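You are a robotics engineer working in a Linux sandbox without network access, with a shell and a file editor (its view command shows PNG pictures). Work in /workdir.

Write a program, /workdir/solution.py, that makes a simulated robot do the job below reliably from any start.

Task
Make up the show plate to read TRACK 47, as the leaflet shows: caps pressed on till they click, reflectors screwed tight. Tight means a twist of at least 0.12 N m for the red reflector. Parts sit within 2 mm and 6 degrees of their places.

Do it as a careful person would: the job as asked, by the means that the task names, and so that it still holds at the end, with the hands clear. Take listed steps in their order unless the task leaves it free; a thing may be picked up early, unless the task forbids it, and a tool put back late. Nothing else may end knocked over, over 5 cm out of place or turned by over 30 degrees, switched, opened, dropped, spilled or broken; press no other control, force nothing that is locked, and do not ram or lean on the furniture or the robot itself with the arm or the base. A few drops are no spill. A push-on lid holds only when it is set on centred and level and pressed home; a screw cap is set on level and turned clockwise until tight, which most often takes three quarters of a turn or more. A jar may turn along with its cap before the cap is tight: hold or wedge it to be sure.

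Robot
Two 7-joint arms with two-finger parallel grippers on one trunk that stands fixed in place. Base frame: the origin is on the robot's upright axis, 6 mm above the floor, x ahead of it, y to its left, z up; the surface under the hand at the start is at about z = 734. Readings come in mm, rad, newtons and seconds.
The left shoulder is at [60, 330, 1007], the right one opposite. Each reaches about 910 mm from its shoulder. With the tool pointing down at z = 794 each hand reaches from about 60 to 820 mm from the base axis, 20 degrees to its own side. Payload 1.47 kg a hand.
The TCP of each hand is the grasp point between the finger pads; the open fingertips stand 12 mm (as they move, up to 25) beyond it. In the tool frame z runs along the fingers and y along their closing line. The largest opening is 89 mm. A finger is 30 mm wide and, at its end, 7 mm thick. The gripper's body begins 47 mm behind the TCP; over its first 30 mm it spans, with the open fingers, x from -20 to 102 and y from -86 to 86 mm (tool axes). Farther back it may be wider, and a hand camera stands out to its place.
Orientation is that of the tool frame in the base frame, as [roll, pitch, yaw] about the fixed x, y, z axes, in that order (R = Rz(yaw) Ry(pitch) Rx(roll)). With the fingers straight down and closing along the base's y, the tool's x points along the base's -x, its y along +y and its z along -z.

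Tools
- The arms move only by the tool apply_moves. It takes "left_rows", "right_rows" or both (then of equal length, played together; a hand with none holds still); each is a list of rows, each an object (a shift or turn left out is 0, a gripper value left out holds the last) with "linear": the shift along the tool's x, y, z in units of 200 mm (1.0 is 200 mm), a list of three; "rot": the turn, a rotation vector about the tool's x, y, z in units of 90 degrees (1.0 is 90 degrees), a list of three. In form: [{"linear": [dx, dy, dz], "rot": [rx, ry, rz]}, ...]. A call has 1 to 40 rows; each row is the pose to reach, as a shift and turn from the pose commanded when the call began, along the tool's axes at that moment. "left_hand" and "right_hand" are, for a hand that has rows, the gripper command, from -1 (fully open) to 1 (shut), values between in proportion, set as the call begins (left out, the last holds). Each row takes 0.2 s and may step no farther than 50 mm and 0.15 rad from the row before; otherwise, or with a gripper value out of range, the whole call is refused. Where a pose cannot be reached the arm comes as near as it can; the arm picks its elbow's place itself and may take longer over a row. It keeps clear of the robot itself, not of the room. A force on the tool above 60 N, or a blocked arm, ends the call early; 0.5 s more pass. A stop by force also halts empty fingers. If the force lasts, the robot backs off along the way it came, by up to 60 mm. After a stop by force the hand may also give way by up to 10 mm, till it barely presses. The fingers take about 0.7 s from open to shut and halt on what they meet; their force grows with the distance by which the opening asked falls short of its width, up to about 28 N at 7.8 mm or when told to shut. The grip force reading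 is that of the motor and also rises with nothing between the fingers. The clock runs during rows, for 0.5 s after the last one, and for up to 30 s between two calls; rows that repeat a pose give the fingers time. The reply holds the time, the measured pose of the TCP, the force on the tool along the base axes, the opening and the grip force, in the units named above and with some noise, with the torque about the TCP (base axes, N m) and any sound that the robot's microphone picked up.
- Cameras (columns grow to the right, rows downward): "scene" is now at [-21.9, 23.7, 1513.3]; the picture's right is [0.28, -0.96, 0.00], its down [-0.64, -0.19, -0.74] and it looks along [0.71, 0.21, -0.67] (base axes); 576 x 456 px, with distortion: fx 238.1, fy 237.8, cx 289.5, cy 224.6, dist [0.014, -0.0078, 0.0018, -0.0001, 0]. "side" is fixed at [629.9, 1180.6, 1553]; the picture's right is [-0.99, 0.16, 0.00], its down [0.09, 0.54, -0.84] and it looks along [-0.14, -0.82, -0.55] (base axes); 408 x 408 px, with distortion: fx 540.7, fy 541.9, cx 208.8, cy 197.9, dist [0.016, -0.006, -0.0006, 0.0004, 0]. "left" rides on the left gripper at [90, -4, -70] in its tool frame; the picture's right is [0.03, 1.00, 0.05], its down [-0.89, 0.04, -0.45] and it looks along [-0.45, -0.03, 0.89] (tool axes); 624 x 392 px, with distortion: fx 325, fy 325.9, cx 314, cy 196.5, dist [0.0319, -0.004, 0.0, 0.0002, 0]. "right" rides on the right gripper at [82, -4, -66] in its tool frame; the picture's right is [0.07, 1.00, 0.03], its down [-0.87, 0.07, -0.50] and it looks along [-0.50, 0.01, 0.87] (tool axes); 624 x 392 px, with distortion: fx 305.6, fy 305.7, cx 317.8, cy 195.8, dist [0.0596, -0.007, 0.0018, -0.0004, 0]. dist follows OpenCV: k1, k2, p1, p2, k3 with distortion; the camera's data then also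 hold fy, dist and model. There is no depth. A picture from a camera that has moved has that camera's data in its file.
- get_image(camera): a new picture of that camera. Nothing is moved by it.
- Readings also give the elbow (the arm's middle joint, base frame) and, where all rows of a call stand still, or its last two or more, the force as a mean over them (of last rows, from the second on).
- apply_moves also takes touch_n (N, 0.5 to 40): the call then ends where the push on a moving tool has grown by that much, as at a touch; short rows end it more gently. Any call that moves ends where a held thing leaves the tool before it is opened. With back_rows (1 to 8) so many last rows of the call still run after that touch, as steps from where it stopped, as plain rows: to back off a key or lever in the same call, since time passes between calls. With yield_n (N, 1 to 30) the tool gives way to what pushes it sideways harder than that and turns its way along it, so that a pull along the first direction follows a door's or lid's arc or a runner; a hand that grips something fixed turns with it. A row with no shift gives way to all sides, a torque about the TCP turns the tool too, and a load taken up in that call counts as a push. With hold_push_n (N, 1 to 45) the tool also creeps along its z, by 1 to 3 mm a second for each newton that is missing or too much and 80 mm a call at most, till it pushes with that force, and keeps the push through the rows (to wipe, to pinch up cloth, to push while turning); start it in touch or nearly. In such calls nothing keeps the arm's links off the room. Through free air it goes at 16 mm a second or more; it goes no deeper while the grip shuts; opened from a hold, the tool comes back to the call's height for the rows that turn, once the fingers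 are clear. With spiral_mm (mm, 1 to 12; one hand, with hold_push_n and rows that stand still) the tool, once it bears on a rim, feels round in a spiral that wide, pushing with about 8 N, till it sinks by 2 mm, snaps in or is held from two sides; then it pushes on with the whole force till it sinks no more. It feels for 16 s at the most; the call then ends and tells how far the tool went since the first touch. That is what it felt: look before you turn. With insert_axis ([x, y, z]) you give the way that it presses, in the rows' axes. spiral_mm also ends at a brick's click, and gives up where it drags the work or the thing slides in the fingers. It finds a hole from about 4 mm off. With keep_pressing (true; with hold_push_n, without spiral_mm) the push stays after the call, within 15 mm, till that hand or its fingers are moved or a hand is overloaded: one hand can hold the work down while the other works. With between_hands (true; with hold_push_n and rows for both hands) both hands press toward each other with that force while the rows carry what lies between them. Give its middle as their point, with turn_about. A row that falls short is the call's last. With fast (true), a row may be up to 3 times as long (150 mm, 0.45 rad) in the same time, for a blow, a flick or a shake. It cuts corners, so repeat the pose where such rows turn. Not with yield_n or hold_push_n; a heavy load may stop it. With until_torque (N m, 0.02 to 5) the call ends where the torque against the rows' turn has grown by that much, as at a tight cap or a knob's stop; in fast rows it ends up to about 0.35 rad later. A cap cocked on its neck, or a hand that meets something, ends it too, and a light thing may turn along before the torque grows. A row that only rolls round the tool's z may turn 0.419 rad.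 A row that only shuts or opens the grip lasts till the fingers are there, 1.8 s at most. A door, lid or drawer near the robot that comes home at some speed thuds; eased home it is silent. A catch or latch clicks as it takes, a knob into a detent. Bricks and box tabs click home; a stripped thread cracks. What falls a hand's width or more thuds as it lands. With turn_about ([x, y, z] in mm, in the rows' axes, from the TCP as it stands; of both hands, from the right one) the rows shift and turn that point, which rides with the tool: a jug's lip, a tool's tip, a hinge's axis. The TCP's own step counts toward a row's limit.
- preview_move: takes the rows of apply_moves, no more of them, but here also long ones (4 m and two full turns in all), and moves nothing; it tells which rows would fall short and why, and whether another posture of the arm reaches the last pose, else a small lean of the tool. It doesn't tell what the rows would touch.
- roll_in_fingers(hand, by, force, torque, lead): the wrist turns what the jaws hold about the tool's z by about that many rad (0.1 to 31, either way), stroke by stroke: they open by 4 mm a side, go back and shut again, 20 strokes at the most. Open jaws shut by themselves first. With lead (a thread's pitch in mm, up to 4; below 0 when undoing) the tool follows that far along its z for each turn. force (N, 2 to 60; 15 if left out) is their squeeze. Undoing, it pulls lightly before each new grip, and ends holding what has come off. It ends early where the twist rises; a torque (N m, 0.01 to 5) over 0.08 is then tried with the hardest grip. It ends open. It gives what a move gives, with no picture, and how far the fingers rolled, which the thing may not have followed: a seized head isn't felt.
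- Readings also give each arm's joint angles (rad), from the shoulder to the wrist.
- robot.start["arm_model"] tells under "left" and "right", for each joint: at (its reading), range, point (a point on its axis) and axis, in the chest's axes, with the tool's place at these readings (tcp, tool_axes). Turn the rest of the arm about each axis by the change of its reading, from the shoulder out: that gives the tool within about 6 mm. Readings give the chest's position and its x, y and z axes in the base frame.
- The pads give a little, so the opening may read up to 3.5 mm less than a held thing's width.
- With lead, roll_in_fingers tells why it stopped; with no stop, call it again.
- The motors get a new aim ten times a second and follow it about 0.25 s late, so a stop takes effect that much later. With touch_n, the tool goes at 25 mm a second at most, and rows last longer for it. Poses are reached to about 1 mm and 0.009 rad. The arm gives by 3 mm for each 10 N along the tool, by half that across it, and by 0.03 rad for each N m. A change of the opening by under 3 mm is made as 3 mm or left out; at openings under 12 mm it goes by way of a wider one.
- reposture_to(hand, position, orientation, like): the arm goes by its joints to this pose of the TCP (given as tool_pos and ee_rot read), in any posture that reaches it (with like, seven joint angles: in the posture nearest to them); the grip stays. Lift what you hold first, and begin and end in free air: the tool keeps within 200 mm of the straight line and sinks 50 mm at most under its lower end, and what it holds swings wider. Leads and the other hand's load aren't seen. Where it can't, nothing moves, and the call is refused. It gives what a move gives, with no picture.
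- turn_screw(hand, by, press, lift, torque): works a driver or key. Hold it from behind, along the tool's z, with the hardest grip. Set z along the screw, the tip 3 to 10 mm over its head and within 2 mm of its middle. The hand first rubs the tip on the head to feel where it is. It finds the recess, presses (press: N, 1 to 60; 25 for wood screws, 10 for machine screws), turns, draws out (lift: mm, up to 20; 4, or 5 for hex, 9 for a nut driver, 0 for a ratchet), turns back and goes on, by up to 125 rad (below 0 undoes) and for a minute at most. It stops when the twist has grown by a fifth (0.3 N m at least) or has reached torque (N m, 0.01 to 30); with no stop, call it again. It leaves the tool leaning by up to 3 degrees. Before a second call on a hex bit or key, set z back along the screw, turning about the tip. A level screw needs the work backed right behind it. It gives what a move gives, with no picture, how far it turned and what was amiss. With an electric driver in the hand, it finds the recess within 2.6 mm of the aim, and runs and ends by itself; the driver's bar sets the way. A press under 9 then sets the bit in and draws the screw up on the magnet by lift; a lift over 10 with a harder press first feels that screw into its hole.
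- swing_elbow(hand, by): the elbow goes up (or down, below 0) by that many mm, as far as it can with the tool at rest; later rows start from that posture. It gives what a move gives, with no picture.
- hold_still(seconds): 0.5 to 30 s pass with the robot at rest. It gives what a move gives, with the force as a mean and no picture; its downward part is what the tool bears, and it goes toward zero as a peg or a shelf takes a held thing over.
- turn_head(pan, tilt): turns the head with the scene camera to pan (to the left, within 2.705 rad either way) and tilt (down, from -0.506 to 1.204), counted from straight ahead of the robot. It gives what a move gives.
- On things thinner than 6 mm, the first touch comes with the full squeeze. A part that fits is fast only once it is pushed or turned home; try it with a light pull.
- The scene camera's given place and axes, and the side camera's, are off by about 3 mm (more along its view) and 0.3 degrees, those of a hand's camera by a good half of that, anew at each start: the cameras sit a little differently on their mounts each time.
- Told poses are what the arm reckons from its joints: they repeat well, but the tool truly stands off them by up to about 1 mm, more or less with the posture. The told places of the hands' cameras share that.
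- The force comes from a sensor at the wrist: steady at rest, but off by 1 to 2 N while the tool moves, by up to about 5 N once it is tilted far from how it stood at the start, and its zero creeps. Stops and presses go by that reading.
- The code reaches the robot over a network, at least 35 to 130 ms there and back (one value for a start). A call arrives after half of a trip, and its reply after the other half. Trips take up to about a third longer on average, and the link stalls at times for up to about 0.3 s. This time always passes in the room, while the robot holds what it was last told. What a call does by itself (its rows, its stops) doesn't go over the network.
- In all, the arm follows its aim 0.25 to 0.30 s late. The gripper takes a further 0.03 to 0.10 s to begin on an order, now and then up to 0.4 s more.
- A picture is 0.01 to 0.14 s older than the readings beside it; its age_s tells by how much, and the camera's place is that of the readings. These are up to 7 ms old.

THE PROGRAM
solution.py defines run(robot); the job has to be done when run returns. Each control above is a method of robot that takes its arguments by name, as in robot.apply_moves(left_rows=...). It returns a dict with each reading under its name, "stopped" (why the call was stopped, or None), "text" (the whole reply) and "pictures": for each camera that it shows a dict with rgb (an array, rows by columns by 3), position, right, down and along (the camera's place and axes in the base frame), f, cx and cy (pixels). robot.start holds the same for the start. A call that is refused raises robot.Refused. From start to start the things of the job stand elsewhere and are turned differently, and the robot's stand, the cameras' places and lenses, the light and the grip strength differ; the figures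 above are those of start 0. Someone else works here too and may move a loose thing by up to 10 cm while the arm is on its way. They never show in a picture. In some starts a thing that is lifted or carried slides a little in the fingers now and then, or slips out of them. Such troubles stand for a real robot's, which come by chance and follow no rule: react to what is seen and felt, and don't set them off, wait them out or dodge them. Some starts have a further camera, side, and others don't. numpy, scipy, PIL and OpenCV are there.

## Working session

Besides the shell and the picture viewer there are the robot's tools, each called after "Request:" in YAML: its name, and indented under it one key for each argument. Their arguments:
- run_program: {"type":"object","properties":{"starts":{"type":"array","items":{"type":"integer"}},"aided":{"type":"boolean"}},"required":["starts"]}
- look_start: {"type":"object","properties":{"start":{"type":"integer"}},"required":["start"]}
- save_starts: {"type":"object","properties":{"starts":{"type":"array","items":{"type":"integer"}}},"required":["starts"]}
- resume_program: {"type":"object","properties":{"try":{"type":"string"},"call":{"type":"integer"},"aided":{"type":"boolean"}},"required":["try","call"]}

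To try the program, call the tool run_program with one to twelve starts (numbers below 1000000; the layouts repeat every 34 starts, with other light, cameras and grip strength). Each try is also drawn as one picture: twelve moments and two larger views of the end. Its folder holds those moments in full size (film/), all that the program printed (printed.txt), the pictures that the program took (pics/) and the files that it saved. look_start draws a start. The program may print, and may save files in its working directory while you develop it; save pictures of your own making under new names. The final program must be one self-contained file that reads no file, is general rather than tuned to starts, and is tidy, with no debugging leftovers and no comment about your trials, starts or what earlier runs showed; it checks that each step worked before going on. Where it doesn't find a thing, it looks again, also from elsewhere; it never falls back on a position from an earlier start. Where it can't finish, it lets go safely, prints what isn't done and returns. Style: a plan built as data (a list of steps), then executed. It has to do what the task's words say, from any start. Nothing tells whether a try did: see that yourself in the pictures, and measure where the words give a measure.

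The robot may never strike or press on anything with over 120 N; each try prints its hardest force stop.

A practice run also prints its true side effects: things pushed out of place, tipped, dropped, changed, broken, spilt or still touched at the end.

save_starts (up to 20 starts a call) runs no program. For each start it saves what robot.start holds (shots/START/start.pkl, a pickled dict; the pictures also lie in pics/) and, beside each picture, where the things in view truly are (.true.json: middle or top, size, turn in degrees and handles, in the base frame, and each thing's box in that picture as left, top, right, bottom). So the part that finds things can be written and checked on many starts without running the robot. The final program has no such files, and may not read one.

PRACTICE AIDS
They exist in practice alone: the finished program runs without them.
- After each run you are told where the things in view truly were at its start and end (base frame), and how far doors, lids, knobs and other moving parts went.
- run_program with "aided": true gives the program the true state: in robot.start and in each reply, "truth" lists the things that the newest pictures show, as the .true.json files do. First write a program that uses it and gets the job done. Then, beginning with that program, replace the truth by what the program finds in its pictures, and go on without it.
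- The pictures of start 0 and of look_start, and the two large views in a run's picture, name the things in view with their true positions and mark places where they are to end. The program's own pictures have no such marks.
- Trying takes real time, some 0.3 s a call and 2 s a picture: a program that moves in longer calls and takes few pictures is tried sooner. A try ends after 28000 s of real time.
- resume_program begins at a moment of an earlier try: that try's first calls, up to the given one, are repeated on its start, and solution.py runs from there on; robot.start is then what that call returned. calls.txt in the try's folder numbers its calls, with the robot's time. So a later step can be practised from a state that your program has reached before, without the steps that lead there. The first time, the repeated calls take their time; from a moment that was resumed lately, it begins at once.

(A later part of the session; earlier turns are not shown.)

View /workdir/dev/ends.png

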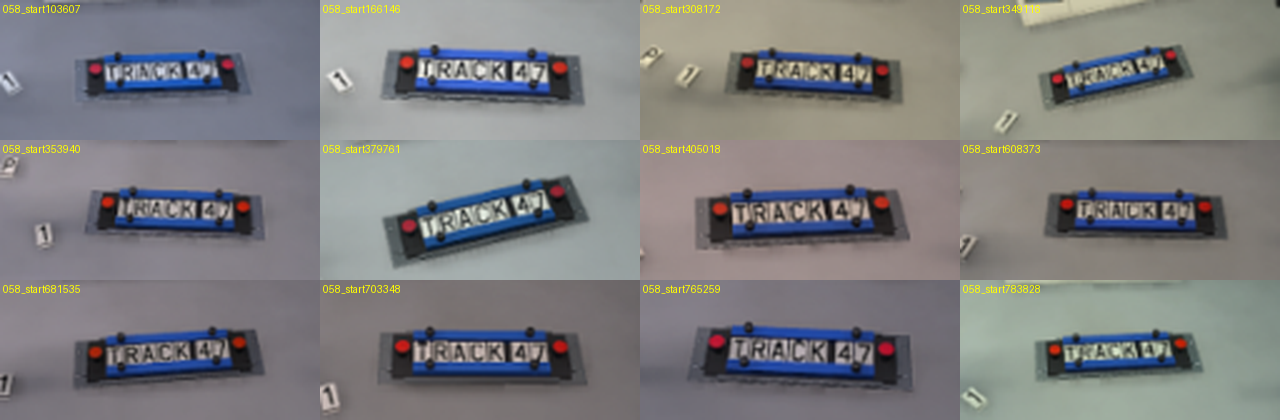

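View /workdir/runs/058_start349116/film.png

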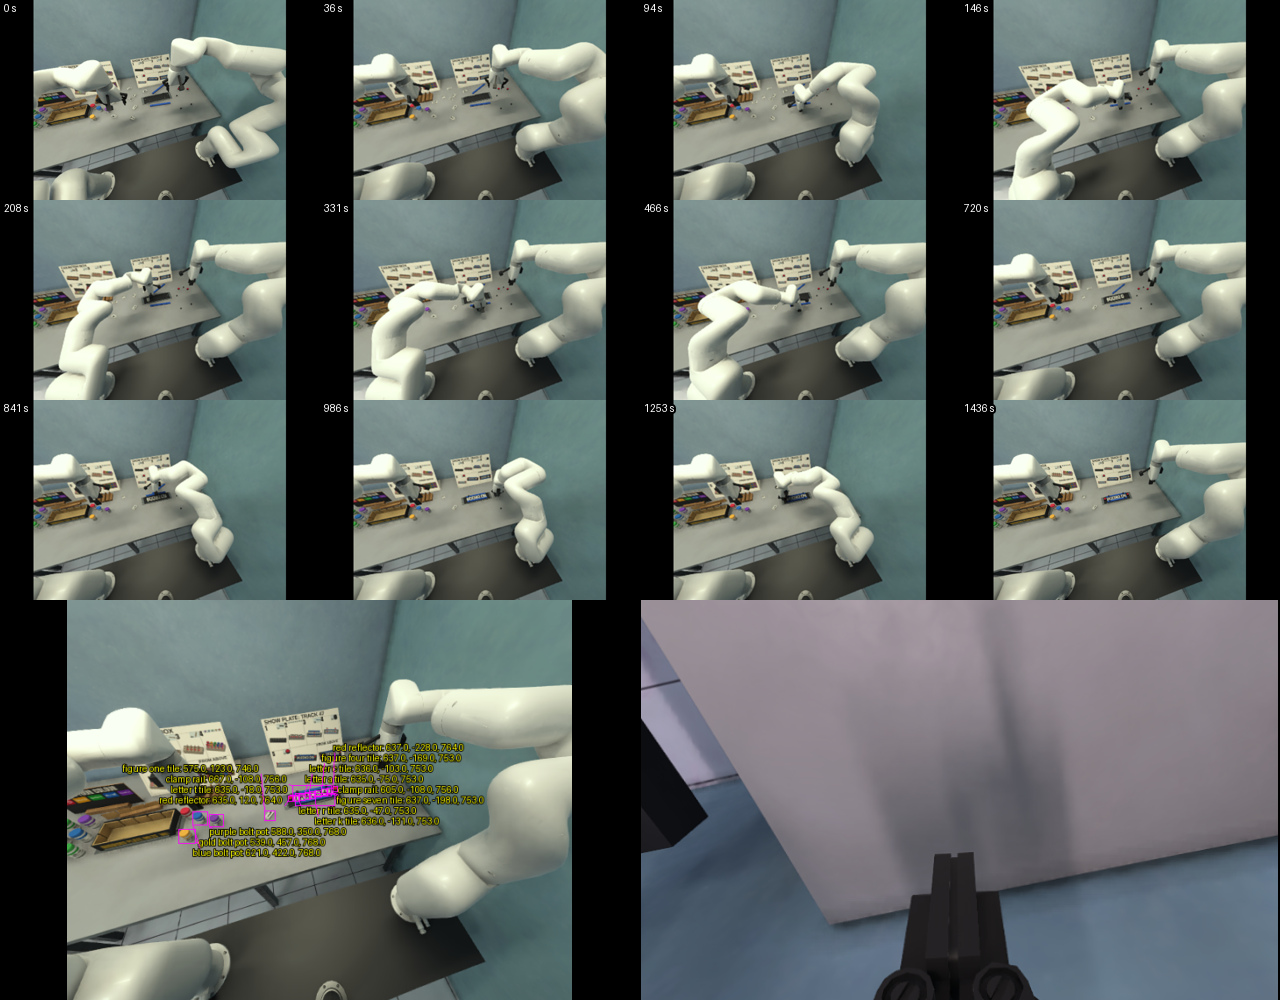

